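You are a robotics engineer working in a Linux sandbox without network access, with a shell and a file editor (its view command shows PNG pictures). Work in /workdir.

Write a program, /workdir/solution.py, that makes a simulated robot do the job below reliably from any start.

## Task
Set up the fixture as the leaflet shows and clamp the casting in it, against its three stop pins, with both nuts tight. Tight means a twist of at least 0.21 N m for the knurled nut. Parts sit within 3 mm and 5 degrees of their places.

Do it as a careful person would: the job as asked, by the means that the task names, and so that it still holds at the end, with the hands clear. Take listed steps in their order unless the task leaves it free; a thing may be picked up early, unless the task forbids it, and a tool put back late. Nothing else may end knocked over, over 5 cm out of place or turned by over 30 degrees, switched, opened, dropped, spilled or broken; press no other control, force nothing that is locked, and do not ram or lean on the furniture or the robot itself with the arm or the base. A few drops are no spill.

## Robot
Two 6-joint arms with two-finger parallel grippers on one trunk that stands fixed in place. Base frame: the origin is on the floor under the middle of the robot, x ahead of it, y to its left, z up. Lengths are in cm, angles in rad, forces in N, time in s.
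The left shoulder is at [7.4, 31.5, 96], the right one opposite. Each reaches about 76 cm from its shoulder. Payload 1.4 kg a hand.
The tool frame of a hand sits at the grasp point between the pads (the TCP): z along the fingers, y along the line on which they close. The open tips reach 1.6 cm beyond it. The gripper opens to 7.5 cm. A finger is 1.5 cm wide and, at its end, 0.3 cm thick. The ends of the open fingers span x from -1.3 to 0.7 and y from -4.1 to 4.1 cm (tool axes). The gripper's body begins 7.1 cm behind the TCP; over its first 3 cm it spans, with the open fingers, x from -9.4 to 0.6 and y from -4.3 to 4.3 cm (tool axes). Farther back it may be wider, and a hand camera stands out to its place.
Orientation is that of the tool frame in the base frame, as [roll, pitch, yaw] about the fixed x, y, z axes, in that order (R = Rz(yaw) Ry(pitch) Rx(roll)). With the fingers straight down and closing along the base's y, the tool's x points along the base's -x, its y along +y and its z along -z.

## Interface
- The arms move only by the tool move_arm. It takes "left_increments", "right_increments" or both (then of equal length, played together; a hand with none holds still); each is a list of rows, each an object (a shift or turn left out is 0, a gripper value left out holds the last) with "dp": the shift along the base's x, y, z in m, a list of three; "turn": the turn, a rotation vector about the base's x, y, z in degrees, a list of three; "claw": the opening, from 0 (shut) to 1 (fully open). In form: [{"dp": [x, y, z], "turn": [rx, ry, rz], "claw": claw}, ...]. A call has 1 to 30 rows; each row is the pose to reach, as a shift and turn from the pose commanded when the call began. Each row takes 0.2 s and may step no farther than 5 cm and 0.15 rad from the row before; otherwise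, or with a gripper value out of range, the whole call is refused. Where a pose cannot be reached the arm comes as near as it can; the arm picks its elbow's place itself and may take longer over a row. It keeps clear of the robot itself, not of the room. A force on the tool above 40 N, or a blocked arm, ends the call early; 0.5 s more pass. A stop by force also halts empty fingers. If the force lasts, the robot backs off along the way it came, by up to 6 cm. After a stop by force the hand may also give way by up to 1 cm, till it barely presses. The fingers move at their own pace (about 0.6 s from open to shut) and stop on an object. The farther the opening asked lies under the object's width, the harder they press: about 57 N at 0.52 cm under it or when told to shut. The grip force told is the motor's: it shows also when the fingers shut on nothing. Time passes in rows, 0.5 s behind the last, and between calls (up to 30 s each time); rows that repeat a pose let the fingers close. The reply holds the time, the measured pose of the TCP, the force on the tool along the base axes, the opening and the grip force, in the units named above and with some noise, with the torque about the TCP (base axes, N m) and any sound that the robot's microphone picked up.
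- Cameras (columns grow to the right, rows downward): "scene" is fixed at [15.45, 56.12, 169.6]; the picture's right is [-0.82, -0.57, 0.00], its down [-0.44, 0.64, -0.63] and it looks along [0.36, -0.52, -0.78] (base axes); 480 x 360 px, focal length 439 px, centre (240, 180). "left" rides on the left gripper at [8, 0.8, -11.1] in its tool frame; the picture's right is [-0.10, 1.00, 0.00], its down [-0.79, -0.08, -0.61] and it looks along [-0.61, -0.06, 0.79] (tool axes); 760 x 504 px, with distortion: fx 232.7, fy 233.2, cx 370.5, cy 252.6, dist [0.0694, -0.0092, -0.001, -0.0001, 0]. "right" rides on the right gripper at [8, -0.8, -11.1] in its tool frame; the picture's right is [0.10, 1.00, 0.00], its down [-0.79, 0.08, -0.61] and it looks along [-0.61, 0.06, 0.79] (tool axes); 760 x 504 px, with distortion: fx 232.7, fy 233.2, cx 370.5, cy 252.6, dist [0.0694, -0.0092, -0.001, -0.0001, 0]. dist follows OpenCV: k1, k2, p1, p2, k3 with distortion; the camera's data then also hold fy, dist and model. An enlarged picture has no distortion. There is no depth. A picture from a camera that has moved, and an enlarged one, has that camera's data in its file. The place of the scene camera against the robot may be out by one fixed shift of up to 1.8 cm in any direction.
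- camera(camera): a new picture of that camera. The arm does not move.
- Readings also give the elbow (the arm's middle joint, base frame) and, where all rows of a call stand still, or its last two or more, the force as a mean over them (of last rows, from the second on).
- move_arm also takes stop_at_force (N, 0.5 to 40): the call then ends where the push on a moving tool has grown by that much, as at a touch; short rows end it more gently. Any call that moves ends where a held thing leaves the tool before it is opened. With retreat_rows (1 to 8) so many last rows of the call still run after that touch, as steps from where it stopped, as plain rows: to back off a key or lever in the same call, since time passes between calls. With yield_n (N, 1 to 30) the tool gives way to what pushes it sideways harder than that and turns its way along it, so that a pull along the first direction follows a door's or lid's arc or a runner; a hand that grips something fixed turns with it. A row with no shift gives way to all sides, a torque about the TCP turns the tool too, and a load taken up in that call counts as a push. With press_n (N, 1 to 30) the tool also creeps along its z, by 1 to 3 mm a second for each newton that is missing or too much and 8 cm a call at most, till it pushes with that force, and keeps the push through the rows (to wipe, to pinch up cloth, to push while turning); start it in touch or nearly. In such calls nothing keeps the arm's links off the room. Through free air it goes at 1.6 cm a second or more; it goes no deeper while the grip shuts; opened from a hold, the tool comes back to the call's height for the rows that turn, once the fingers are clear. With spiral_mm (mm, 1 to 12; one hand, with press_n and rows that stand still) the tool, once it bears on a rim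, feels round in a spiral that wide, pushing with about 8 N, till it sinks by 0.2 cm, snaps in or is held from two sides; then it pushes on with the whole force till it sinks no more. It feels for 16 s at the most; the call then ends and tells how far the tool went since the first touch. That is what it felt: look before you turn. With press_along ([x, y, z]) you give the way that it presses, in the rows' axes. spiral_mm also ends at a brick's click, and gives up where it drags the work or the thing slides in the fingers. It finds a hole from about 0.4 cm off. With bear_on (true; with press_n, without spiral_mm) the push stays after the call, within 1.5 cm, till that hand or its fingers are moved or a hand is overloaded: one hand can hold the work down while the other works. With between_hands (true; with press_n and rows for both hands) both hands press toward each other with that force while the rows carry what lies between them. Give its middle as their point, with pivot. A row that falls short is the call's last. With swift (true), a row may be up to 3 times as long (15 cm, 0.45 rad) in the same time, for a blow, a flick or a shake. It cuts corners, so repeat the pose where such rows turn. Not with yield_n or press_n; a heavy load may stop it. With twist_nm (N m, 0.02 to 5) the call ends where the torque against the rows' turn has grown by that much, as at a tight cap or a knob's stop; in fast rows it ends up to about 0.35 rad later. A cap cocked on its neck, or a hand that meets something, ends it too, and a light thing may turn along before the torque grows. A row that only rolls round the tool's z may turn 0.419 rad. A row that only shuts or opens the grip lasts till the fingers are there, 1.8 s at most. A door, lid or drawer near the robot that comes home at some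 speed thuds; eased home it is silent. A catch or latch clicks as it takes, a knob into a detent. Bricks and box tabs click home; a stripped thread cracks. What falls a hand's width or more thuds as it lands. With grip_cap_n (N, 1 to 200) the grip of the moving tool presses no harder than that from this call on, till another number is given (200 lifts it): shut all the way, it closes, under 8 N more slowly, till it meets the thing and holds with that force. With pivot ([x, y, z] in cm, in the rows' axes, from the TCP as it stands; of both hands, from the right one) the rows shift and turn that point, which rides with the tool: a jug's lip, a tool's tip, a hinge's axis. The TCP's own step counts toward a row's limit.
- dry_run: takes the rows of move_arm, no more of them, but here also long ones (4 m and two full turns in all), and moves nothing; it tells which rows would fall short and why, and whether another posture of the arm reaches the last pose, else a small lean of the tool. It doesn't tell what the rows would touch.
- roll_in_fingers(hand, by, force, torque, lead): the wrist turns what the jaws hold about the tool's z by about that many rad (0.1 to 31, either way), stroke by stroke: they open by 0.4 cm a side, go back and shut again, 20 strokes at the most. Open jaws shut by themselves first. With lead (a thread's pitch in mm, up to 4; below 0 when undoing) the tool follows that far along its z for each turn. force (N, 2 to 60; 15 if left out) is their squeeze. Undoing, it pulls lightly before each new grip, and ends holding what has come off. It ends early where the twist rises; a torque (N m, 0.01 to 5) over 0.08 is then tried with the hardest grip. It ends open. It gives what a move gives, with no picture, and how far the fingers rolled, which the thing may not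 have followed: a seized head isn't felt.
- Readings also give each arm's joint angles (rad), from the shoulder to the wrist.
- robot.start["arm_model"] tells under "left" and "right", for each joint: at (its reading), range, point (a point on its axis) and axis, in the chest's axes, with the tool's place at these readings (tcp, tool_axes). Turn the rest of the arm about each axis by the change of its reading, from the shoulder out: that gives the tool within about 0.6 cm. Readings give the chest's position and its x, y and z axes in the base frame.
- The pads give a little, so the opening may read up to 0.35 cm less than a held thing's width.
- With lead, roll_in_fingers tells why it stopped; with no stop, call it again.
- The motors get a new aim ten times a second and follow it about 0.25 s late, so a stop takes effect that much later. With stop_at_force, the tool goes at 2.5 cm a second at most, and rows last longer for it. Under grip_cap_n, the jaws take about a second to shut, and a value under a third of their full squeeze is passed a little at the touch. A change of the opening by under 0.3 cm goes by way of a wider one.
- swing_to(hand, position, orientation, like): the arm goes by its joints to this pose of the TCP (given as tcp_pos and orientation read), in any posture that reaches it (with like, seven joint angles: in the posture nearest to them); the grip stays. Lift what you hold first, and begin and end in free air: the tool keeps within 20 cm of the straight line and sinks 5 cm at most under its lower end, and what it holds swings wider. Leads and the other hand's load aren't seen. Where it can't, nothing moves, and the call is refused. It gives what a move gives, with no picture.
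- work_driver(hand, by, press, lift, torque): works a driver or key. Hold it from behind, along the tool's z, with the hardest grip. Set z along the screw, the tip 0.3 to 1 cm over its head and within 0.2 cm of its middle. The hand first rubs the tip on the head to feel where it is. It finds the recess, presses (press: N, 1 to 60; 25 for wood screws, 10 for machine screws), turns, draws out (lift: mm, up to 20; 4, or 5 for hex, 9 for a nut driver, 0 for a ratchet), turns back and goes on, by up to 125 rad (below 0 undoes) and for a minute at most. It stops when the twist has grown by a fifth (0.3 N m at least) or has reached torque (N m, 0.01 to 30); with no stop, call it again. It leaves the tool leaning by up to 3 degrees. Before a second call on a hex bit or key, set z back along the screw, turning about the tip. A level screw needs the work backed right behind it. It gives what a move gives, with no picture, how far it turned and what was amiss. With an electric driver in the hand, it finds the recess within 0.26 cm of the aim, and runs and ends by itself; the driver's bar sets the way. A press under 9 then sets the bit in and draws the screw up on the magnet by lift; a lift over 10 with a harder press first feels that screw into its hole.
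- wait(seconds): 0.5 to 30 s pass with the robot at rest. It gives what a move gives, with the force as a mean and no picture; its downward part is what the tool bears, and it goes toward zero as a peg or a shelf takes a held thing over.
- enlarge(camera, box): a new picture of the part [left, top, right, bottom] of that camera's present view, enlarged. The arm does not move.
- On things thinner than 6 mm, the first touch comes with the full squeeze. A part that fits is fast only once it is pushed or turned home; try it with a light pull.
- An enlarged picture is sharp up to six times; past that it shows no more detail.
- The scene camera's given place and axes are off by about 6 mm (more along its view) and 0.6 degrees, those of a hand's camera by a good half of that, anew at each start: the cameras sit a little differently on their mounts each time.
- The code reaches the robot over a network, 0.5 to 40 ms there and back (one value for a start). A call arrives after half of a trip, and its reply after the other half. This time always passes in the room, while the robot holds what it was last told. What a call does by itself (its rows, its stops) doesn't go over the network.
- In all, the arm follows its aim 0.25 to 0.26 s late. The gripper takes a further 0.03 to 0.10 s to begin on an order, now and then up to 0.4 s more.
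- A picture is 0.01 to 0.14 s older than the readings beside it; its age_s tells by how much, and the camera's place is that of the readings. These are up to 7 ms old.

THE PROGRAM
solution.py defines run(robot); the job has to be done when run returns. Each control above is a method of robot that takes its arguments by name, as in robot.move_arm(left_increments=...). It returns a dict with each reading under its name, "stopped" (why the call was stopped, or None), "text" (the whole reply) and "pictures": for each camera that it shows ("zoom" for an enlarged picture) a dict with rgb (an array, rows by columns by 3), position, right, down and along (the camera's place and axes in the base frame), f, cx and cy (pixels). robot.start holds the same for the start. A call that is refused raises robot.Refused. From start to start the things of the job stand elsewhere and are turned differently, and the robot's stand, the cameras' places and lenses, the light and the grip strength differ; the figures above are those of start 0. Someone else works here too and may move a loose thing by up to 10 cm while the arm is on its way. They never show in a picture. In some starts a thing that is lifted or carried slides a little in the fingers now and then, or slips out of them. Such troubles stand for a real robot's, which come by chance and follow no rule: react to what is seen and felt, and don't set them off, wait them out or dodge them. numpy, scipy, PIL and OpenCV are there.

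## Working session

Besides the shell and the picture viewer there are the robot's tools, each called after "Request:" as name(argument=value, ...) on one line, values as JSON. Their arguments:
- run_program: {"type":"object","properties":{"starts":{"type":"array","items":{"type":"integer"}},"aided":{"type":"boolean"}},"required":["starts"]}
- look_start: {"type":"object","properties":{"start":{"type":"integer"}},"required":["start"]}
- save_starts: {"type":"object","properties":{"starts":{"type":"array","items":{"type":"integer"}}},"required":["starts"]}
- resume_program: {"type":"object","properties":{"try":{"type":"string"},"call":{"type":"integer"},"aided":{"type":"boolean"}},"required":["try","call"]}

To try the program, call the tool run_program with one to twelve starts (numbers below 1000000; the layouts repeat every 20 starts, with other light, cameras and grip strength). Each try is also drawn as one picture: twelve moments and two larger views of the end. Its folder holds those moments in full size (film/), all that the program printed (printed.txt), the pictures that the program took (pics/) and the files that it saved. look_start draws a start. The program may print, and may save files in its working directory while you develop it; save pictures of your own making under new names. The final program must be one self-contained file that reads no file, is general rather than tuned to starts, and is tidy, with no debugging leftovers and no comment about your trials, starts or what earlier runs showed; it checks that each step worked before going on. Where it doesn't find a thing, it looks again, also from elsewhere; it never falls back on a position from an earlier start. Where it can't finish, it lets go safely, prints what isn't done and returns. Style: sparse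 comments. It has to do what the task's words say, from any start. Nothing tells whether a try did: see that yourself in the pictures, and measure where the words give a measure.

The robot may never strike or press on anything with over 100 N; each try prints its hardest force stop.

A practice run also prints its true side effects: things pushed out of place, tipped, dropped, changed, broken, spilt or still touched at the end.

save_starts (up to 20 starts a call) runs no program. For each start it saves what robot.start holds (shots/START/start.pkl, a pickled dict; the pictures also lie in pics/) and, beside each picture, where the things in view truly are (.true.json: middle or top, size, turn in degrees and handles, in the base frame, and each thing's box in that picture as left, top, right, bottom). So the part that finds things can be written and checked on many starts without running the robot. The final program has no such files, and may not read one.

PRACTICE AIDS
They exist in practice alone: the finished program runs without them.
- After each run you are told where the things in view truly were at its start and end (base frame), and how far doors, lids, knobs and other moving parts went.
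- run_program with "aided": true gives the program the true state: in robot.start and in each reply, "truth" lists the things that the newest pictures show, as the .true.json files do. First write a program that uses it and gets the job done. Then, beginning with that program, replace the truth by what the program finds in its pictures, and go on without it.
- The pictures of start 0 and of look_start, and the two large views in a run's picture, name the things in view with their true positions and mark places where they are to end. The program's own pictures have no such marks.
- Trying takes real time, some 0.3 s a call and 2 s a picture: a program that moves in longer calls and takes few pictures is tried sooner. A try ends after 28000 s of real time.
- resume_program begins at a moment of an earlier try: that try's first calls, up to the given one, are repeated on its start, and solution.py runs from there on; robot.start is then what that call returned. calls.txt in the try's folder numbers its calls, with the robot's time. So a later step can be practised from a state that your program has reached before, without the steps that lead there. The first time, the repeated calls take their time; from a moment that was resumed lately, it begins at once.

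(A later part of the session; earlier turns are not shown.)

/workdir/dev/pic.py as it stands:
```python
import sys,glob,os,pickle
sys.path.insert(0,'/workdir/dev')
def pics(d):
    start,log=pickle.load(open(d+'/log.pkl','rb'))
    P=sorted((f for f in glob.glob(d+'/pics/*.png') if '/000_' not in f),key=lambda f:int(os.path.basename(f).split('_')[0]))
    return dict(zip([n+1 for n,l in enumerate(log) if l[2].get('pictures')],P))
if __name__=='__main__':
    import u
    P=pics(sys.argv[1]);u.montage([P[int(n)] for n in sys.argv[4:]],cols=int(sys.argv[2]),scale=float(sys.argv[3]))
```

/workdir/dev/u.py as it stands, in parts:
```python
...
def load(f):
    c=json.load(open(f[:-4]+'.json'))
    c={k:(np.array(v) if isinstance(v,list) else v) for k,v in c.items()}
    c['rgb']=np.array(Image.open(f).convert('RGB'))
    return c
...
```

View /tmp/m.png

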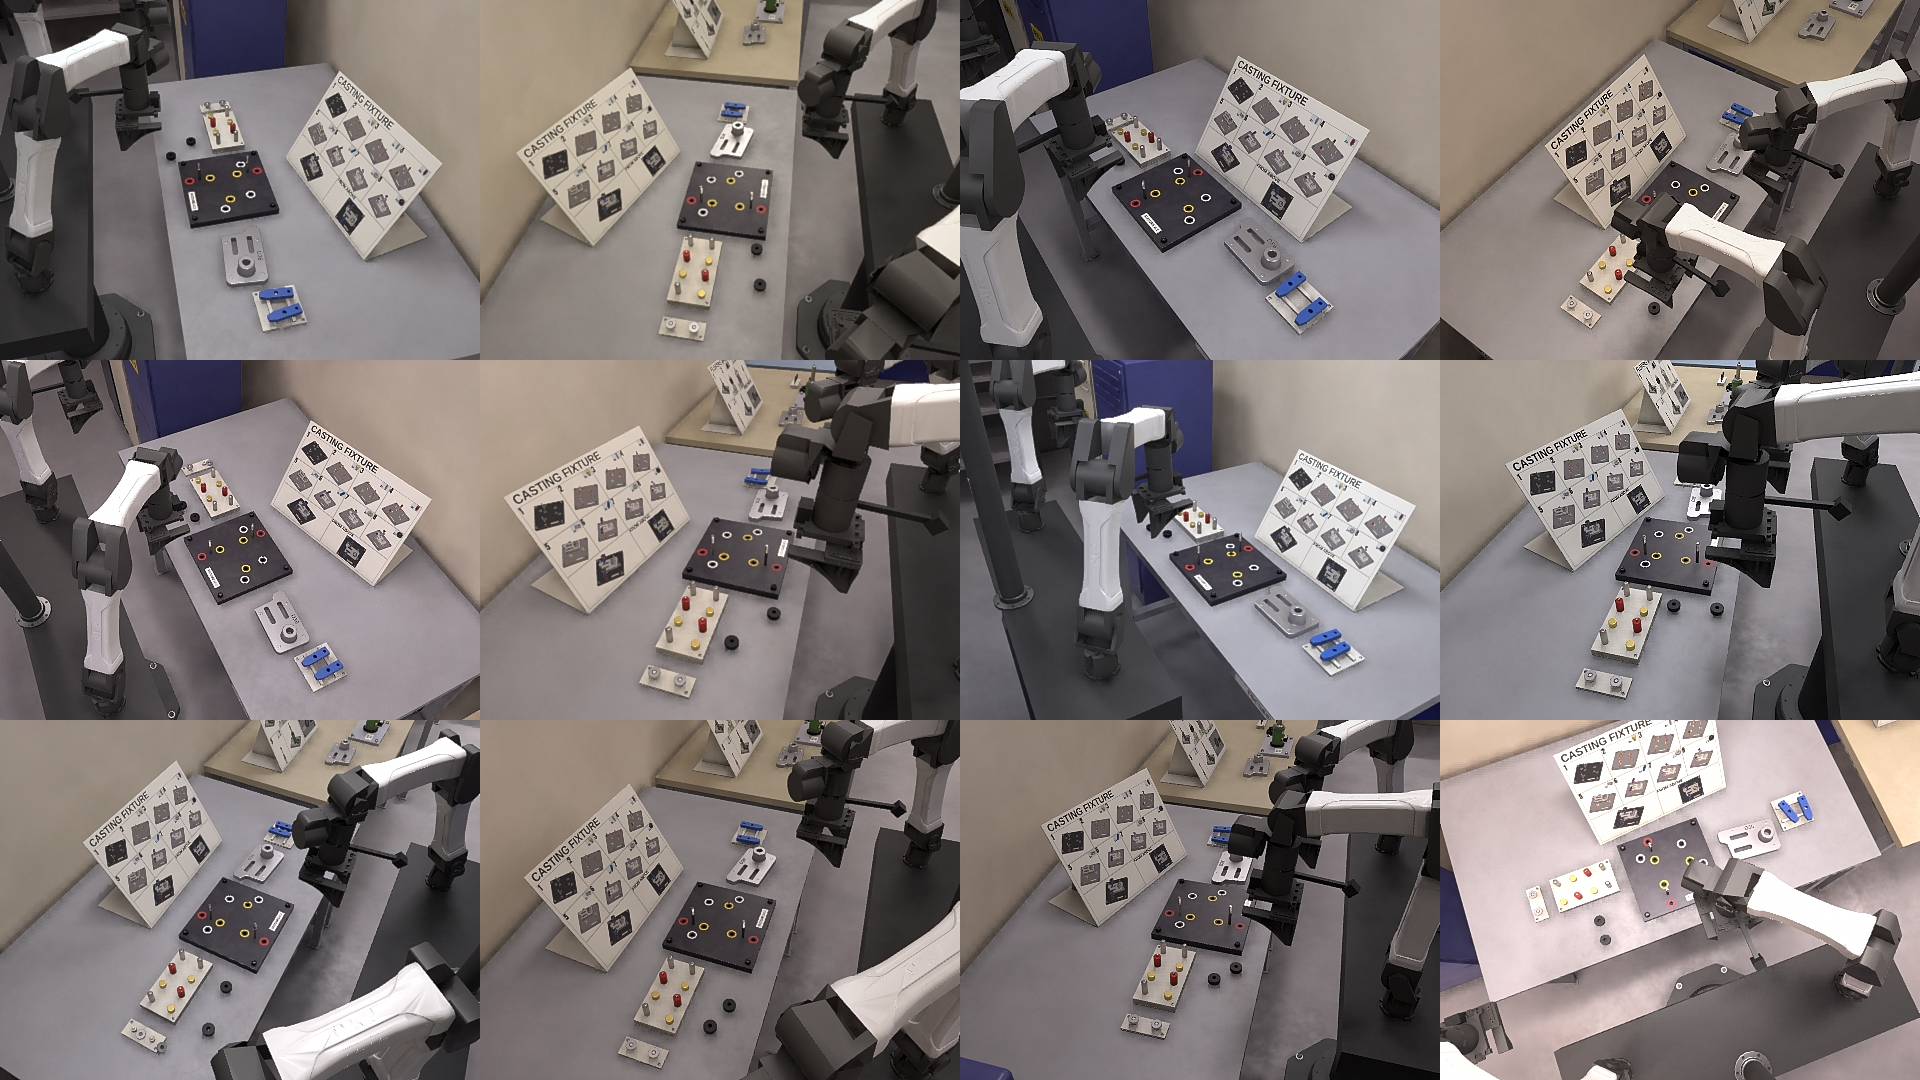

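```bash
cd /workdir; cat dev/lib.py | head -30; python3 - <<'E'
import json,numpy as np,glob
for s in range(20):
    th=[]
    for f in glob.glob(f'/workdir/shots/{s}/pics/*.true.json'):
        j=json.load(open(f)); j=j if isinstance(j,list) else j.get('things',j)
        th+=j
    if s==0: print(th[:3],set(t.get('name') for t in th))
    key=[k for k in th[0] if k in('middle','top','centre')]
    P={tuple(t.get('middle') or t.get('top')):t['name'] for t in th}
    pg=np.array([p[:2] for p,n in P.items() if n in('rest pad','stop pin','heel post')])
    c=pg.mean(0);u,sv,v=np.linalg.svd(pg-c)
    print(s,len(pg),c.round(1),np.degrees(np.arctan(v[0,0]/v[0,1])).round(1),[ (n[:3],p[:2]) for p,n in P.items() if n not in('rest pad','stop pin','heel post')])
E
```

```text
import sys,glob,pickle,json,time; sys.path.insert(0,'/workdir/dev')
import u
for _f in sorted(glob.glob('/workdir/src/[a-y]_*.py')): exec(compile(open(_f).read(),_f,'exec'))
from scipy.optimize import least_squares
np.set_printoptions(precision=3,suppress=True,linewidth=200)
def readpose(c): return Pose(c['position'],Rotation.from_matrix(np.array([c['right'],c['down'],c['along']]).T).as_matrix())
def draw(v,P,im=None,col=(255,0,255),cam=None):
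    im=v.rgb.copy() if im is None else im
    for p in v.project(P,cam):
        if np.abs(p).max()<5000: cv2.circle(im,(int(round(p[0]*8)),int(round(p[1]*8))),6,col,-1,cv2.LINE_AA,3)
    return im
def ortho(v,x0,x1,y0,y1,z,s,grid=1):
    A,B=np.meshgrid(np.arange(x1,x0,-1/s),np.arange(y1,y0,-1/s),indexing='ij')
    im=sample(v.rgb,v.project(np.stack([A,B,A*0+z],-1)))
    if grid:
        for k in np.arange(np.ceil(x0+.01),x1,grid): im[int(round((x1-k)*s))%im.shape[0],::5]=(0,255,0) if k%5 else (255,0,0)
        for k in np.arange(np.ceil(y0+.01),y1,grid): im[::5,int(round((y1-k)*s))%im.shape[1]]=(0,255,0) if k%5 else (255,0,0)
    return im
[{'name': 'rest pad', 'centre': [53.3, 31.7, 76.0], 'size': [1.8, 1.8, 2.8], 'yaw': -90.0, 'tilt': 0, 'foot_top_z': [74.6, 77.4], 'box': [154, 299, 163, 309]}, {'name': 'rest pad', 'centre': [53.3, 22.7, 76.0], 'size': [1.8, 1.8, 2.8], 'yaw': -90.0, 'tilt': 0, 'foot_top_z': [74.6, 77.4], 'box': [180, 269, 189, 278]}, {'name': 'rest pad', 'centre': [58.7, 27.2, 76.0], 'size': [1.8, 1.8, 2.8], 'yaw': -90.0, 'tilt': 0, 'foot_top_z': [74.6, 77.4], 'box': [149, 271, 158, 281]}] {'strap clamp', 'knurled nut', 'stop pin', 'master casting', 'heel post', 'thick washer', 'rest pad'}Traceback (most recent call last):
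  File "<stdin>", line 9, in <module>
TypeError: 'NoneType' object is not iterable
```

```bash
cd /workdir; cat dev/x10.py; grep -n "MOVE\|EXAMINE\|DROP\|HUNT\|STEP" runs/028_start4/dbg.txt | head -70; cat runs/028_start4/printed.txt | tail -20
```

```text
import json
_work=Job.work
def drops(c):
    rng=np.random.default_rng(int(c.robot.start['left_tcp_pos'][1]*100))
    for a in (c.right,c.left): c.park(a)
    for a in (c.right,c.left): c.find_plate(a);c.survey(a,SUPPLY[a.side])
    seats={k:[Pose((x,y,0)) for x,y in HOLES[k.name]] for k in (PAD,PIN,POST)}
    seats[WASHER]=seats[NUT]=[Pose((x,y,4.2)) for x,y in STUDS];seats[STRAP]=[Pose(STAGE,yawed(-50)),Pose(STAGE,yawed(110))]
    seats[CASTING]=[CASTING_SEAT]
    for kind in (PAD,PIN,POST,WASHER,NUT,STRAP,CASTING):
        for seat in seats[kind]:
            arm=c.right if kind in (STRAP,CASTING) else c.left
            try:
                c.park(arm.other)
                stance=c.fetch(arm,kind,seat)
                route=arm.route(c.carrying(arm,seat.moved(4*Z),stance),CARRY)
                n=int(len(route)*rng.uniform(.1,.9))+1
                arm.drive(route[:n])
                dbg('DROP',kind.name,(arm.pose*arm.in_hand).p,stance.tilt)
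                arm.held,arm.load=None,0.0
                arm.grip(kind.width+.6)
            except Trouble as e:
                dbg('TROUBLE',e);arm.held,arm.load=None,0.0
            c.take_viewpoint(arm,0)
            c.locate(arm,arm.look(vec(0,0,0),20))
            arm.look(vec(2,26*arm.sign,-1),26);arm.look()
            r=c.robot.camera(camera='scene')
            dbg('POSE',arm.side,list(arm.pose.p),list(rotvec(arm.pose.R)),list(arm.base.p),list(rotvec(arm.base.R)))
            dbg('TRUTH',json.dumps([[t['name'],t['centre'],t['yaw'],t['tilt']] for t in r.get('truth',[])]))
    for arm in (c.left,c.right):
        c.park(arm.other)
        for k in range(5):
            c.take_viewpoint(arm,k)
            c.locate(arm,arm.look(vec(0,0,0),20))
            cam=arm.pose*arm.mount
            for m in ((-6,26),(10,26),(0,0)):
                arm.look(vec(m[0],m[1]*arm.sign,-1),19);dbg('SHOT',arm.side,json.dumps([list(cam.p),list(rotvec(cam.R)),m]))
def work(c):
    if c.robot.start['left_tcp_pos'][0]>25: drops(c)
    else: _work(c)
Job.work=work
1:000 STEP finding the plate and the parts 0.0 0.23
18:020 STEP rest pad 1 30.5 59.25
26:028 DROP rest pad [  0.63  22.88   8.23]
31:033 HUNT rest pad
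41:042 EXAMINE rest pad [  0.47  22.92   1.28] True rest pad [  0.41  22.90   1.19] lean4 yaw0
77:069 STEP rest pad 2 119.5 200.79
85:077 DROP rest pad [  3.18  26.11  11.07]
91:082 HUNT rest pad
101:091 EXAMINE rest pad [  4.73  25.72   0.83] True rest pad [  4.75  25.71   1.00] lean92 yaw111
102:091 MOVE left rest pad [  4.75  25.71   1.00] lean92 yaw111 6.29 grasp 0.09 h21 t34 l0 o3.8 at0.7 len0 -> [-11.50  32.00  -2.00] h75 t34 l0 => lean 92 dir 75 yaw 165
124:112 EXAMINE rest pad [-11.57  31.93  -1.09] True rest pad [-11.82  31.87  -0.98] lean90 yaw165
125:112 MOVE left rest pad [-11.82  31.87  -0.98] lean90 yaw165 8.17 grasp 0.60 h75 t-41 l0 o3.8 at0.7 len0 -> [-8.00 30.00 -2.00] h0 t49 l0 => lean 0 dir 180 yaw 90
157:145 EXAMINE rest pad [-7.64 30.03 -0.44] True rest pad [-7.55 29.87 -1.07] lean1 yaw0
189:169 STEP rest pad 3 301.1 489.75
199:179 DROP rest pad [-4.17  3.22 10.56]
205:184 HUNT rest pad
215:193 EXAMINE rest pad [-3.05  5.01  0.98] True rest pad [-3.20  5.03  1.04] lean90 yaw153
216:193 MOVE left rest pad [-3.20  5.03  1.04] lean90 yaw153 11.99 grasp 0.60 h-117 t34 l0 o3.8 at0.7 len0 -> [-11.50  32.00  -2.00] h-60 t34 l0 => lean 90 dir 120 yaw -150
240:216 EXAMINE rest pad [-11.35  31.92  -1.32] True rest pad [-12.26  31.89  -1.09] lean91 yaw-151
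241:216 MOVE left rest pad [-12.26  31.89  -1.09] lean91 yaw-151 14.3 grasp 0.60 h119 t-41 l0 o3.8 at0.7 len0 -> [-8.00 30.00 -2.00] h0 t49 l0 => lean 1 dir -0 yaw 90
265:240 EXAMINE rest pad [-12.31  32.12  -1.14] False 
266:240 HUNT rest pad
279:252 EXAMINE rest pad [-2.00 29.13 -1.16] True rest pad [-2.08 29.14 -1.08] lean89 yaw174
280:252 MOVE left rest pad [-2.08 29.14 -1.08] lean89 yaw174 12.08 grasp 0.33 h-6 t49 l0 o4.8 at-0.0 len1 -> [-8.00 30.00 -2.00] h0 t19 l0 => lean 90 dir 90 yaw 180
302:275 EXAMINE rest pad [-8.01 29.99 -1.13] True rest pad [-7.83 30.04 -0.97] lean90 yaw-176
303:275 MOVE left rest pad [-7.83 30.04 -0.97] lean90 yaw-176 14.6 grasp 0.49 h94 t-41 l0 o2.8 at0.7 len0 -> [-8.00 30.00 -2.00] h0 t49 l0 => lean 0 dir 0 yaw 90
335:310 EXAMINE rest pad [-7.54 29.95 -0.47] True rest pad [-7.57 29.94 -0.77] lean1 yaw0
367:333 STEP stop pin 1 659.2 1073.3
375:341 DROP stop pin [  6.01   4.02  10.17]
379:345 HUNT stop pin
389:354 EXAMINE stop pin [ 6.46  1.64  0.82] True stop pin [ 5.92  2.92  0.76] lean89 yaw11
390:354 MOVE left stop pin [ 5.92  2.92  0.76] lean89 yaw11 5.0 grasp -0.25 h11 t49 l0 o7.4 at1.3 len1 -> [-8.00 38.00 -2.00] h15 t19 l0 => lean 90 dir -75 yaw 15
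414:377 EXAMINE stop pin [-8.21 37.94 -1.20] True stop pin [-8.27 39.21 -1.16] lean91 yaw17
415:377 MOVE left stop pin [-8.27 39.21 -1.16] lean91 yaw17 8.44 grasp 0.34 h92 t49 l0 o3.4 at1.8 len0 -> [-11.50  22.00  -2.00] h60 t-41 l0 => lean 1 dir -120 yaw -30
436:399 EXAMINE stop pin [-11.38  22.03   0.51] True stop pin [-11.67  21.48  -1.19] lean92 yaw-24
437:399 MOVE left stop pin [-11.67  21.48  -1.19] lean92 yaw-24 10.5 grasp 0.41 h-114 t19 l0 o3.4 at0.5 len0 -> [-7.00  8.50  0.00] h75 t19 l0 => lean 92 dir 75 yaw 165
455:419 EXAMINE stop pin [-7.14  8.63  0.65] True stop pin [-7.67  7.38  0.83] lean91 yaw166
456:419 MOVE left stop pin [-7.67  7.38  0.83] lean91 yaw166 7.2 grasp 0.51 h76 t-41 l0 o3.4 at1.8 len0 -> [-7.00  8.50  0.00] h-30 t49 l0 => lean 1 dir -30 yaw 60
489:454 EXAMINE stop pin [-6.52  8.29  2.72] True stop pin [-6.33  8.25  1.61] lean1 yaw-0
519:475 STEP stop pin 2 969.9 1555.79
528:484 DROP stop pin [  6.70  18.40   7.19]
533:489 HUNT stop pin
553:504 EXAMINE stop pin [ 9.30 29.77 -1.34] True stop pin [ 9.12 31.21 -1.27] lean90 yaw0
554:504 MOVE left stop pin [ 9.12 31.21 -1.27] lean90 yaw0 4.85 grasp -0.29 h0 t34 l0 o7.4 at1.3 len1 -> [-8.00 38.00 -2.00] h15 t19 l0 => lean 90 dir -75 yaw 15
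571:517 EXAMINE stop pin [ 9.13 29.70 -1.27] False 
572:517 HUNT stop pin
582:526 EXAMINE stop pin [ 9.44 24.20 -1.33] False 
592:535 EXAMINE stop pin [ 12.83 -11.92   0.63] True stop pin [ 14.79 -15.21  -1.43] lean89 yaw-178
593:535 MOVE left stop pin [ 14.79 -15.21  -1.43] lean89 yaw-178 4.73 None
594:535 MOVE right stop pin [ 14.79 -15.21  -1.43] lean89 yaw-178 2.87 grasp -0.07 h2 t49 l0 o7.4 at1.3 len1 -> [-9.00 -6.00  0.00] h45 t19 l0 => lean 90 dir 135 yaw -135
608:549 EXAMINE stop pin [ 14.10 -14.91  -0.93] True stop pin [ 14.93 -11.41  -1.65] lean89 yaw-0
609:549 MOVE left stop pin [ 14.93 -11.41  -1.65] lean89 yaw-0 5.15 None
610:549 MOVE right stop pin [ 14.93 -11.41  -1.65] lean89 yaw-0 3.66 grasp -0.48 h-15 t49 l0 o7.4 at1.3 len1 -> [-9.00 -6.00  0.00] h30 t19 l0 => lean 90 dir -60 yaw 30
623:562 EXAMINE stop pin [ 17.99 -14.71  -2.98] True stop pin [ 19.45 -13.21  -1.02] lean74 yaw-16
624:562 MOVE left stop pin [ 19.45 -13.21  -1.02] lean74 yaw-16 3.77 None
625:562 MOVE right stop pin [ 19.45 -13.21  -1.02] lean74 yaw-16 2.41 None
628:564 HUNT stop pin
638:573 EXAMINE stop pin [18.82 15.38 -1.24] False 
644:576 EXAMINE stop pin [ 5.89 37.96 -1.34] False 
654:585 EXAMINE stop pin [-10.55  -3.89   0.81] True stop pin [-10.39  -5.47   0.78] lean86 yaw-178
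655:585 MOVE left stop pin [-10.39  -5.47   0.78] lean86 yaw-178 10.88 grasp 0.43 h2 t34 l0 o7.4 at1.3 len1 -> [-7.00  8.50  0.00] h-15 t49 l0 => lean 90 dir 75 yaw 165
668:598 EXAMINE stop pin [-11.68  -4.53   0.72] True stop pin [-10.23  -0.97   0.41] lean89 yaw-0
669:598 MOVE left stop pin [-10.23  -0.97   0.41] lean89 yaw-0 10.22 grasp 0.11 h-90 t34 l0 o2.4 at1.8 len0 -> [-7.00  8.50  0.00] h75 t34 l0 => lean 89 dir 75 yaw 165
682:611 EXAMINE stop pin [-10.15  -2.91   1.14] False 
683:611 HUNT stop pin
693:620 EXAMINE stop pin [ 9.17 24.31 -1.18] False 
703:629 EXAMINE stop pin [19.09 15.22 -1.33] False 
707:632 EXAMINE stop pin [ 1.64 37.93 -1.35] False 
723:647 EXAMINE stop pin [ 9.34 20.95 -1.28] False 
727:650 EXAMINE stop pin [-11.57  12.34   2.61] False 
    dbg('STEP',name,c.left.reading['t'],time.time()-DBG.t0);return f(c,name,*a)
                                                                   ~^^^^^^^^^^^
  File "solution.py", line 1931, in persist
    step(*arguments)
    ~~~~^^^^^^^^^^^^
  File "solution.py", line 1762, in set_part
    stance = self.fetch(self.left, kind, seat)
  File "solution.py", line 1716, in fetch
    self.rearrange(arm, thing)
    ~~~~~~~~~~~~~~^^^^^^^^^^^^
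  File "solution.py", line 1689, in rearrange
    self.review(arm, thing)
    ~~~~~~~~~~~^^^^^^^^^^^^
  File "solution.py", line 1985, in <lambda>
    if f: setattr(cls,name,lambda *a,**k:g(f,*a,**k))
                                         ~^^^^^^^^^^
  File "solution.py", line 2116, in _
    if len(c.misses)>7: raise Enough
                        ^^^^^^^^^^^^
<run_path>.Enough
```

```bash
cd /workdir; python3 - <<'E'
import json,numpy as np,glob
for s in range(20):
    th=[]
    for f in glob.glob(f'/workdir/shots/{s}/pics/*.true.json'):
        j=json.load(open(f)); j=j if isinstance(j,list) else j.get('things',j)
        th+=j
    P={tuple(t['centre']):t['name'] for t in th}
    pg=np.array([p[:2] for p,n in P.items() if n in('rest pad','stop pin','heel post')])
    c=pg.mean(0);u,sv,v=np.linalg.svd(pg-c)
    print(s,len(pg),c.round(1),np.degrees(np.arctan(v[0,0]/v[0,1])).round(1),sorted([ (n[:3],p[:2]) for p,n in P.items() if n not in('rest pad','stop pin','heel post')]))
E
ls runs/028_start4/pics | sed -n 150,175p; python3 dev/pic.py runs/028_start4 2 1 504 517 526 620
```

```text
0 8 [56. 25.] -0.2 [('knu', (40.6, 16.6)), ('knu', (44.8, 31.2)), ('mas', (46.4, -25.6)), ('str', (55.5, -43.6)), ('str', (56.1, -38.3)), ('thi', (53.4, 39.5)), ('thi', (58.6, 39.5))]
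1 8 [56. 25.] -0.2 [('knu', (38.4, 16.5)), ('knu', (45.2, 22.1)), ('mas', (51.5, -24.6)), ('str', (55.9, -38.0)), ('str', (56.4, -43.2)), ('thi', (53.4, 39.5)), ('thi', (58.6, 39.5))]
2 8 [56. 25.] -0.2 [('knu', (40.2, 26.3)), ('knu', (42.0, 16.3)), ('mas', (54.1, -24.2)), ('str', (55.8, -42.9)), ('str', (56.3, -37.9)), ('thi', (53.4, 39.5)), ('thi', (58.6, 39.5))]
3 8 [56. 25.] -0.2 [('knu', (40.5, 23.7)), ('knu', (47.2, 21.6)), ('mas', (57.8, -24.9)), ('str', (55.3, -43.9)), ('str', (56.6, -37.0)), ('thi', (53.4, 39.5)), ('thi', (58.6, 39.5))]
4 8 [56. 25.] -0.2 [('knu', (41.1, 28.8)), ('knu', (41.6, 16.9)), ('mas', (49.8, -25.1)), ('str', (56.4, -42.9)), ('str', (56.8, -38.1)), ('thi', (53.4, 39.5)), ('thi', (58.6, 39.5))]
5 8 [56. 25.] -0.2 [('knu', (44.7, 25.3)), ('knu', (46.5, 18.8)), ('mas', (53.0, -24.9)), ('str', (55.6, -38.3)), ('str', (56.7, -42.9)), ('thi', (53.4, 39.5)), ('thi', (60.5, 39.1))]
6 8 [56. 25.] -0.2 [('knu', (40.1, 17.8)), ('knu', (46.8, 28.0)), ('mas', (49.9, -24.9)), ('str', (56.5, -43.7)), ('str', (56.8, -36.8)), ('thi', (53.4, 39.5)), ('thi', (58.6, 39.5))]
7 8 [56. 25.] -0.2 [('knu', (41.9, 30.2)), ('knu', (44.9, 24.0)), ('mas', (54.9, -23.4)), ('str', (55.3, -41.5)), ('str', (56.4, -37.1)), ('thi', (53.4, 39.5)), ('thi', (58.6, 39.5))]
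8 8 [56. 25.] -0.2 [('knu', (37.8, 17.1)), ('knu', (47.6, 18.4)), ('mas', (48.1, -25.2)), ('str', (55.2, -38.6)), ('str', (56.1, -44.1)), ('thi', (53.4, 39.5)), ('thi', (58.6, 39.5))]
9 8 [56. 25.] -0.2 [('knu', (43.2, 31.5)), ('knu', (44.9, 19.9)), ('mas', (56.7, -23.3)), ('str', (56.0, -43.5)), ('str', (56.8, -39.7)), ('thi', (50.6, 39.9)), ('thi', (56.5, 39.8))]
10 8 [56. 25.] -0.2 [('knu', (42.2, 23.3)), ('knu', (44.5, 29.7)), ('mas', (50.6, -24.4)), ('str', (55.4, -36.5)), ('str', (56.4, -44.1)), ('thi', (53.4, 39.5)), ('thi', (58.6, 39.5))]
11 8 [56. 25.] -0.2 [('knu', (40.4, 18.0)), ('knu', (44.6, 22.9)), ('mas', (49.6, -23.1)), ('str', (55.8, -36.8)), ('str', (56.8, -43.6)), ('thi', (53.4, 39.5)), ('thi', (58.6, 39.5))]
12 8 [56. 25.] -0.2 [('knu', (39.1, 24.4)), ('knu', (44.8, 24.3)), ('mas', (51.9, -24.6)), ('str', (55.0, -43.9)), ('str', (55.6, -38.8)), ('thi', (53.4, 39.5)), ('thi', (58.6, 39.5))]
13 8 [56. 25.] -0.2 [('knu', (39.0, 17.5)), ('knu', (43.2, 28.0)), ('mas', (47.3, -23.7)), ('str', (55.4, -43.6)), ('str', (56.9, -38.6)), ('thi', (53.4, 39.5)), ('thi', (58.6, 39.5))]
14 8 [56. 25.] -0.2 [('knu', (40.1, 19.5)), ('knu', (46.7, 31.3)), ('mas', (58.4, -24.7)), ('str', (55.4, -43.4)), ('str', (56.2, -36.7)), ('thi', (53.4, 39.5)), ('thi', (58.6, 39.5))]
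15 8 [56. 25.] -0.2 [('knu', (41.3, 18.9)), ('knu', (43.0, 27.2)), ('mas', (53.8, -24.9)), ('str', (55.5, -44.0)), ('str', (55.7, -39.1)), ('thi', (53.4, 39.5)), ('thi', (58.6, 39.5))]
16 8 [56. 25.] -0.2 [('knu', (41.7, 28.1)), ('knu', (42.1, 17.5)), ('mas', (45.0, -24.3)), ('str', (55.2, -37.1)), ('str', (55.3, -44.0)), ('thi', (53.4, 39.5)), ('thi', (58.6, 39.5))]
17 8 [56. 25.] -0.2 [('knu', (40.7, 17.9)), ('knu', (43.5, 30.8)), ('mas', (52.3, -24.4)), ('str', (56.0, -37.5)), ('str', (56.4, -43.2)), ('thi', (53.4, 39.5)), ('thi', (58.6, 39.4))]
18 8 [56. 25.] -0.2 [('knu', (37.6, 15.8)), ('knu', (45.2, 22.6)), ('mas', (51.4, -23.4)), ('str', (55.5, -37.3)), ('str', (56.7, -43.9)), ('thi', (53.4, 39.5)), ('thi', (58.6, 39.5))]
19 8 [56. 25.] -0.2 [('knu', (40.2, 26.2)), ('knu', (45.4, 17.4)), ('mas', (59.4, -24.0)), ('str', (55.8, -39.7)), ('str', (56.0, -43.5)), ('thi', (53.4, 39.5)), ('thi', (58.6, 39.5))]
256_zoom.png
276_zoom.json
276_zoom.png
277_zoom.json
277_zoom.png
279_zoom.json
279_zoom.png
280_zoom.json
280_zoom.png
281_zoom.json
281_zoom.png
282_zoom.json
282_zoom.png
283_zoom.json
283_zoom.png
286_zoom.json
286_zoom.png
287_zoom.json
287_zoom.png
289_zoom.json
289_zoom.png
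290_zoom.json
290_zoom.png
293_zoom.json
293_zoom.png
295_zoom.json
```

View /tmp/m.png

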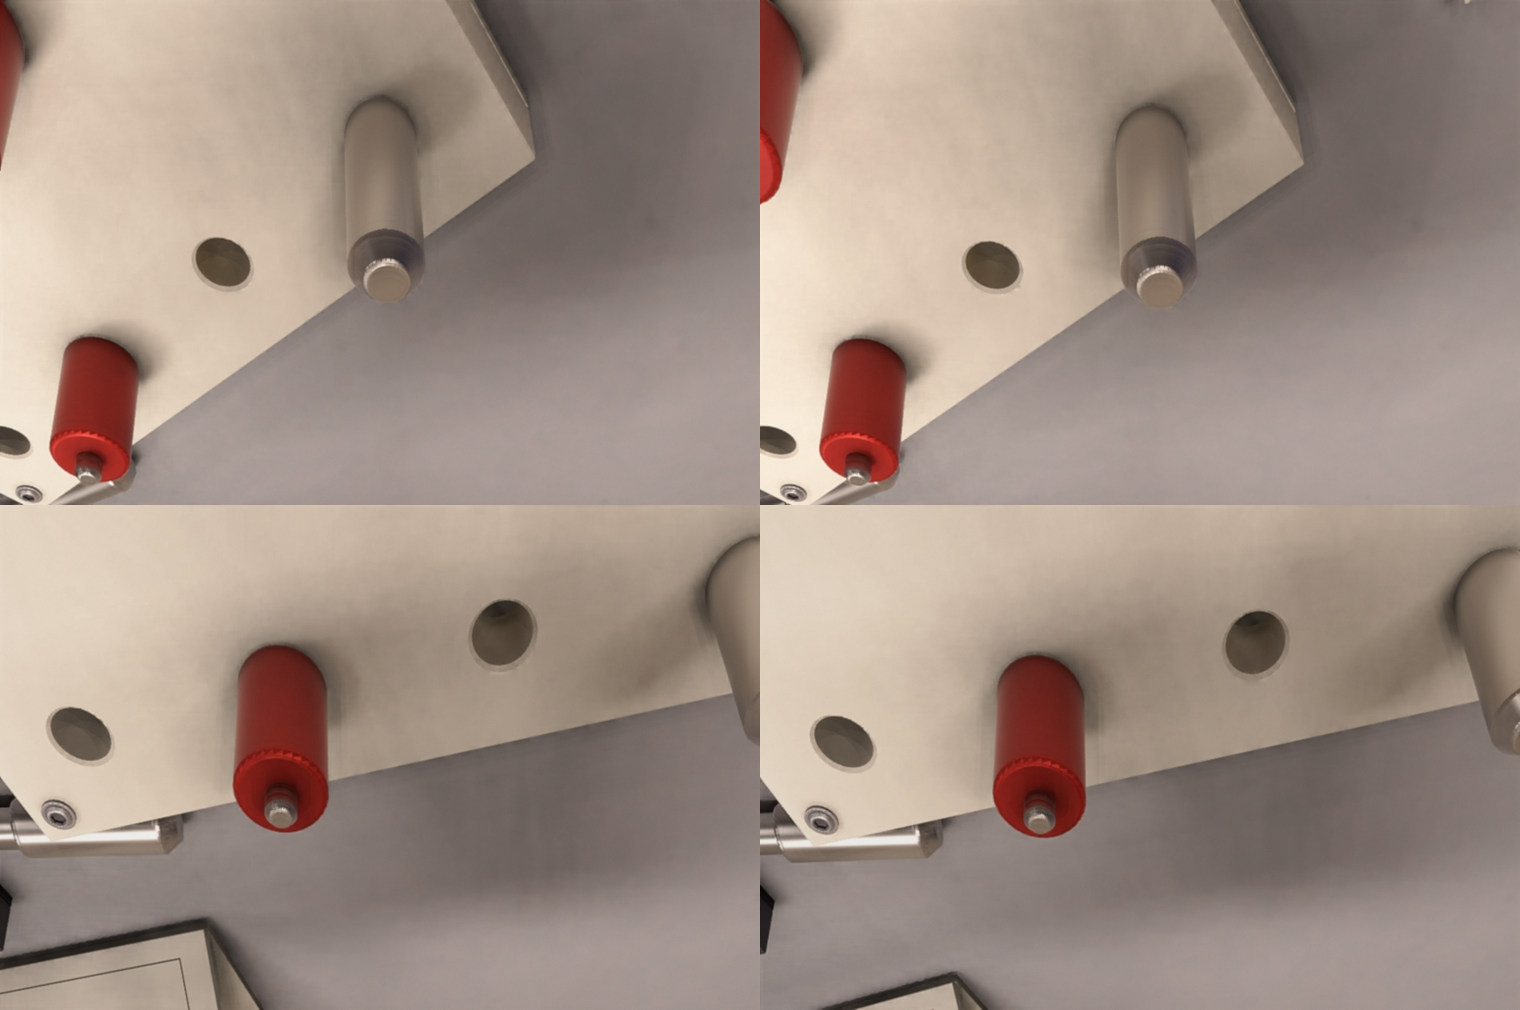

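```bash
cd /workdir; sed -n 415,437p runs/028_start4/dbg.txt | cut -c1-200; sed -n 455,490p runs/028_start4/dbg.txt | cut -c1-200; cat /tmp/d2.py /tmp/t5.py /tmp/t6.py
```

```text
377 MOVE left stop pin [-8.27 39.21 -1.16] lean91 yaw17 8.44 grasp 0.34 h92 t49 l0 o3.4 at1.8 len0 -> [-11.50  22.00  -2.00] h60 t-41 l0 => lean 1 dir -120 yaw -30
378   travel l [-0.11  0.08  0.02  0.27  0.57  0.02] elb 1.68 fr [-0.02 -0.16 -0.18  0.25  0.06 -0.09] [ 0.17  0.78  0.56  0.60  0.29  0.30]
379  again stop pin True 0.86* 0.27 0.24 [-0.12  0.05 -0.01 -0.67 -0.20 -0.41]
381  again stop pin True 0.87* [-0.01  0.06 -0.02  0.16  0.05  0.27]
382   nudge [-0.01  0.16 -0.64] -> [-0.20  0.06  0.05] [-0.10  0.60  0.30]
383   nudge [-0.20  0.06  0.05] -> [ 0.21  0.00 -0.07] [-0.30 -0.30 -0.10]
384   nudge [ 0.21  0.00 -0.07] -> [-0.18  0.06 -0.10] [-0.10  0.30  0.20]
385   nudge [-0.18  0.06 -0.10] -> [-0.08  0.03 -0.09] [ 0.10 -0.30  0.40]
386   go [-0.06  0.02  0.02  0.08  0.11  0.15] F [ 0.40 -0.20  0.70]
387   grip 0 1.26 58.1 [-0.01  0.00 -0.01  0.00 -0.06  0.11]
388   go [ 0.01 -0.11  0.03  0.02 -0.19 -0.00] F [ 1.70 -1.70 -2.50]
389   travel l [ 0.14  0.01  0.26 -0.39  0.06  0.37] elb 1.31 fr [-0.03 -0.11 -0.20  0.29 -0.10 -0.04] [ 0.24  0.79  0.55  0.43  0.34  0.28]
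390  reg l True 0.62 355 [ 0.22 -0.11 -0.30  0.10 -0.63 -0.19]
391  held True 0.81 0.72 0.70 0.80 0.90* [ 0.46 -0.08  0.45  0.96 10.18  0.70] at [-11.73  21.11   0.41] 9.53 -30.53
392   go [ 0.04 -0.08  0.16 -0.26  0.09 -0.04] F [-0.10 -0.30 -0.10]
393   go [-0.11 -0.02  0.22 -0.22  0.13  0.18] F [-3.40 -1.00  0.90]
395   grip 2.86 2.87 0.1 [ 0.00 -0.00  0.00 -0.00 -0.00  0.00]
396   go [-0.07  0.01 -0.03 -0.00 -0.05  0.00] F [-1.10 -1.10 -1.50]
397   travel l [-0.05  0.28  0.01  0.12 -0.25 -0.09] elb 1.75 fr [-0.09 -0.29 -0.11  0.25 -0.12 -0.07] [ 0.22  0.72  0.53  0.40  0.33  0.27]
398  reg l True 0.7 346 [-0.28  0.16  0.06  0.21  0.31 -0.01]
399  sight [-11.38  22.03   0.51] 7.66 m1.42 stop pin [-11.67  21.48  -1.19] lean92 yaw-24; m1.37 stop pin [-11.57  21.41  -1.46] lean85 yaw-27; m1.37 stop pin [-11.69  21.49  -1.15] lean93 yaw-23; m0
399 EXAMINE stop pin [-11.38  22.03   0.51] True stop pin [-11.67  21.48  -1.19] lean92 yaw-24
399 MOVE left stop pin [-11.67  21.48  -1.19] lean92 yaw-24 10.5 grasp 0.41 h-114 t19 l0 o3.4 at0.5 len0 -> [-7.00  8.50  0.00] h75 t19 l0 => lean 92 dir 75 yaw 165
419 EXAMINE stop pin [-7.14  8.63  0.65] True stop pin [-7.67  7.38  0.83] lean91 yaw166
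419 MOVE left stop pin [-7.67  7.38  0.83] lean91 yaw166 7.2 grasp 0.51 h76 t-41 l0 o3.4 at1.8 len0 -> [-7.00  8.50  0.00] h-30 t49 l0 => lean 1 dir -30 yaw 60
420   travel l [ 0.03  0.16 -0.15 -0.45  0.39  0.17] elb 1.45 fr [-0.05 -0.11 -0.09  0.21 -0.08 -0.31] [ 0.20  0.84  0.51  0.46  0.37  0.19]
421  again stop pin True 0.77* 0.38 0.33 0.48 0.31 0.34 0.37 [-0.17 -0.02 -0.15  0.18 -0.04  0.18]
423  again stop pin True 0.84* [ 0.10  0.12 -0.08 -1.47  0.37 -0.08]
424   nudge [ 0.23  0.12 -0.65] -> [ 0.15  0.13 -0.52] [-0.10 -0.00 -0.20]
425   nudge [ 0.15  0.13 -0.52] -> [ 0.18  0.10 -0.51] [-0.20 -0.10 -0.10]
426   nudge [ 0.18  0.10 -0.51] -> [ 0.17  0.11 -0.51] [-0.20 -0.00 -0.10]
427   nudge [ 0.17  0.11 -0.51] -> [ 0.15  0.11 -0.50] [-0.20 -0.10 -0.10]
428   nudge [ 0.15  0.11 -0.50] -> [ 0.16  0.10 -0.52] [-0.30 -0.10 -0.10]
429   nudge [ 0.16  0.10 -0.52] -> [ 0.16  0.10 -0.51] [-0.30 -0.10 -0.10]
430   nudge [ 0.16  0.10 -0.51] -> [ 0.16  0.11 -0.49] [-0.30 -0.10 -0.10]
431   nudge [ 0.16  0.11 -0.49] -> [ 0.15  0.11 -0.49] [-0.30 -0.10 -0.10]
432   nudge [ 0.15  0.11 -0.49] -> [ 0.14  0.11 -0.51] [-0.30 -0.40 -0.10]
433   nudge [ 0.14  0.11 -0.51] -> [ 0.15  0.10 -0.50] [-0.30 -0.40 -0.10]
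434   nudge [ 0.15  0.10 -0.50] -> [ 0.14  0.11 -0.51] [-0.30 -0.40 -0.10]
435   nudge [ 0.14  0.11 -0.51] -> [ 0.14  0.11 -0.50] [-0.30 -0.40 -0.10]
436   nudge [ 0.14  0.11 -0.50] -> [ 0.15  0.11 -0.50] [-0.30 -0.40 -0.10]
437   nudge [ 0.15  0.11 -0.50] -> [ 0.14  0.11 -0.49] [-0.30 -0.40 -0.10]
438   go [ 0.09  0.10 -0.65  0.48 -0.72 -0.24] F [-7.90  0.10  9.90]
439   grip 0 1.23 58.3 [ 0.81 -0.17 -0.08 -0.66 -2.31 -0.21]
440   go [ 0.07 -0.07  0.62 -0.45 -0.14  0.11] F [ 0.40 -0.80 -2.20]
442   travel l [ 0.16 -0.37  0.99 -0.83 -0.73 -0.85] elb 2.3 fr [-0.06  0.48 -0.15 -0.48  0.36 -0.05] [ 0.20  1.08  0.49  0.73  0.77  0.29]
443  reg l True 0.7 479 [ 0.13 -0.09 -0.13  0.61 -0.11 -0.37]
444  held True 0.83* 0.71 0.82 0.81 0.82 [ 0.12  0.02  0.07 -0.42  0.90  0.53] at [-7.09  8.95  1.71] 2.69 59.86
445   go [ 0.17  0.07  0.57 -0.20 -0.65  0.15] F [ 0.00 -0.40  2.60]
446   nudge [ 0.19  0.07  0.38] -> [-0.12 -0.30  0.29] [-0.90  0.00 -1.00]
447   nudge [-0.12 -0.30  0.29] -> [-0.07  0.09  0.09] [-0.00  0.00 -0.10]
448   go [-0.38  0.23  0.06  0.32  0.89 -0.02] F [-1.70 -0.60  3.80]
450   grip 2.83 2.87 0.0 [ 0.13 -0.03  0.05 -0.13 -0.43  0.10]
451   go [-0.28  0.01 -0.32  0.31  0.71 -0.03] F [-0.90  0.70 -2.10]
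452   travel l [-0.64 -0.11  0.59 -0.39  0.68 -0.03] elb 1.09 fr [ 0.01 -0.08 -0.03 -0.23  0.24  0.00] [ 0.26  1.13  0.52  0.77  0.65  0.31]
453  reg l True 0.63 426 [-0.08 -0.03  0.20 -0.35  0.07  0.57]
454  sight [-6.52  8.29  2.72] 5.23 m1.46 stop pin [-6.33  8.25  1.61] lean1 yaw-0; m1.35 stop pin [-6.12  8.09  0.99] lean1 yaw0; m1.15 stop pin [-6.12  8.10 -0.08] lean1 yaw0; m0.82 stop pin [-4.16 
454 EXAMINE stop pin [-6.52  8.29  2.72] True stop pin [-6.33  8.25  1.61] lean1 yaw-0
454 PLAN stop pin [-6.33  8.25  1.61] [ 5.79 -5.50  0.00] h-29 t41 o3.4 m0.80 h-49 t41 o3.4 m0.75 3.23
exec(open('/workdir/dev/lib.py').read())
out,arms,start=pickle.load(open('/workdir/dev/drops8.pkl','rb'))
class R: pass
R.start=start;c=Job(R)
K={'rest pad':PAD,'stop pin':PIN,'heel post':POST,'thick washer':WASHER,'knurled nut':NUT,'strap clamp':STRAP,'master casting':CASTING}
class A:
    held=None
    def hand(s): return Body(hand_solids(s.op),s.pose)
def test(n,kind,step=.2,half=14):
    side,pic,cam,tool,m,truth=out[n];v=View(pic,Pose(*cam));a=A();a.pose=Pose(*tool);a.op=kind.width+.6
    t=time.time();found=[]
    for lev in (BENCH,0): found+=c.candidates(a,v,kind,kind.ways_to_lie(vec(*m,lev)),half,step,0.6,known=c.studs+c.bolts)
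    mer={id(t):x for x,t in found}
    print(n,kind.name,'%.1fs'%(time.time()-t),'scale %.0f'%v.scale(vec(*m,0)))
    for th in distinct(found,v,.7)[:5]:
        d,b=min(((norm(v.project(th.middle)-v.project(x[1]))/v.scale(x[1]),x) for x in truth),key=lambda e:e[0])
        print('    m%.2f'%mer[id(th)],th.middle.round(1),'lean %.0f'%th.pose.lean,'|',('OK ' if K.get(b[0]) is kind else 'on '+b[0]) if d<1 else 'FALSE',(th.middle-b[1]).round(1) if d<1 else '',b[3] if d<1 else '')
if __name__=='__main__':
  for n,k in eval(sys.argv[1]): test(n,k)
import pickle,numpy as np
rows=pickle.load(open('/tmp/ra.pkl','rb'))+pickle.load(open('/tmp/rb.pkl','rb'))
for k in sorted({r[1] for r in rows}):
    print(k)
    for nm,f in (('su+s1',lambda r:r[3]+r[4]),('su+s2',lambda r:r[3]+r[5]),('su+s3',lambda r:r[3]+r[6])):
        best={}
        for r in rows:
            if r[1]==k and r[2]=='OK': best[r[0],r[-1]]=max(best.get((r[0],r[-1]),0),f(r))
        print('  ',nm,'OK',np.round(sorted(best.values()),2),'FALSE',np.round(sorted(f(r) for r in rows if r[1]==k and r[2]=='FALSE')[-6:],2),'same',np.round(sorted(f(r) for r in rows if r[1]==k and r[2]=='same')[-3:],2))
    print('   gaps OK',np.round([r[7] for r in rows if r[1]==k and r[2]=='OK'],1),'DEPTH',np.round([r[7] for r in rows if r[1]==k and r[2]=='DEPTH'],1))
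for r in sorted(rows,key=lambda r:(r[1],-r[3]-r[6])):
    if r[2] in('FALSE','same') and r[3]+r[6]>1.1 or r[1]=='strap' and r[2]!='FALSE' or r[2]=='OK' and r[3]+r[6]<1.1 and r[1]!='rest pad': print(r[:3],np.round(r[3:9],2),np.array(r[9]))
src=open('/tmp/t4.py').read();exec(src[:src.index('def test(')])
ims=[]
for n,spot in ((277,(3.9,18.9)),(277,(5.9,26.4)),(282,(3.9,18.9)),(282,(5.9,26.4)),(276,(5.9,26.4)),(282,(4.5,13.2))):
    side,pic,cam,tool,m,truth=out[n];v=View(pic,Pose(*cam));a=A();a.pose=Pose(*tool);a.op=7.5
    f=cand(c,a,v,PIN,PIN.ways_to_lie(vec(*spot,0 if spot[1]>15 else -2),(0,72,90,108)),2,.14,.6,.3)
    f.sort(key=lambda e:-e[0]-e[3]);print(n,[(np.round(e[:5],2).tolist(),e[5].middle.round(1).tolist(),round(e[5].pose.lean)) for e in f[:3]])
    th=f[0][5];p=v.project(th.middle).astype(int);big=cv2.resize(v.rgb,None,fx=3,fy=3,interpolation=cv2.INTER_CUBIC)
    for q in v.project(th.pose(th.edges(v.pose.p,.12)[0])): cv2.circle(big,tuple(np.round((q+.5)*3*8).astype(int).tolist()),8,(255,0,255),-1,cv2.LINE_AA,3)
    x,y=np.clip(p*3-[230,170],0,None);ims.append(big[y:y+340,x:x+460])
cv2.imwrite('/tmp/m.png',np.vstack([np.hstack(ims[:3]),np.hstack(ims[3:])])[...,::-1])
```

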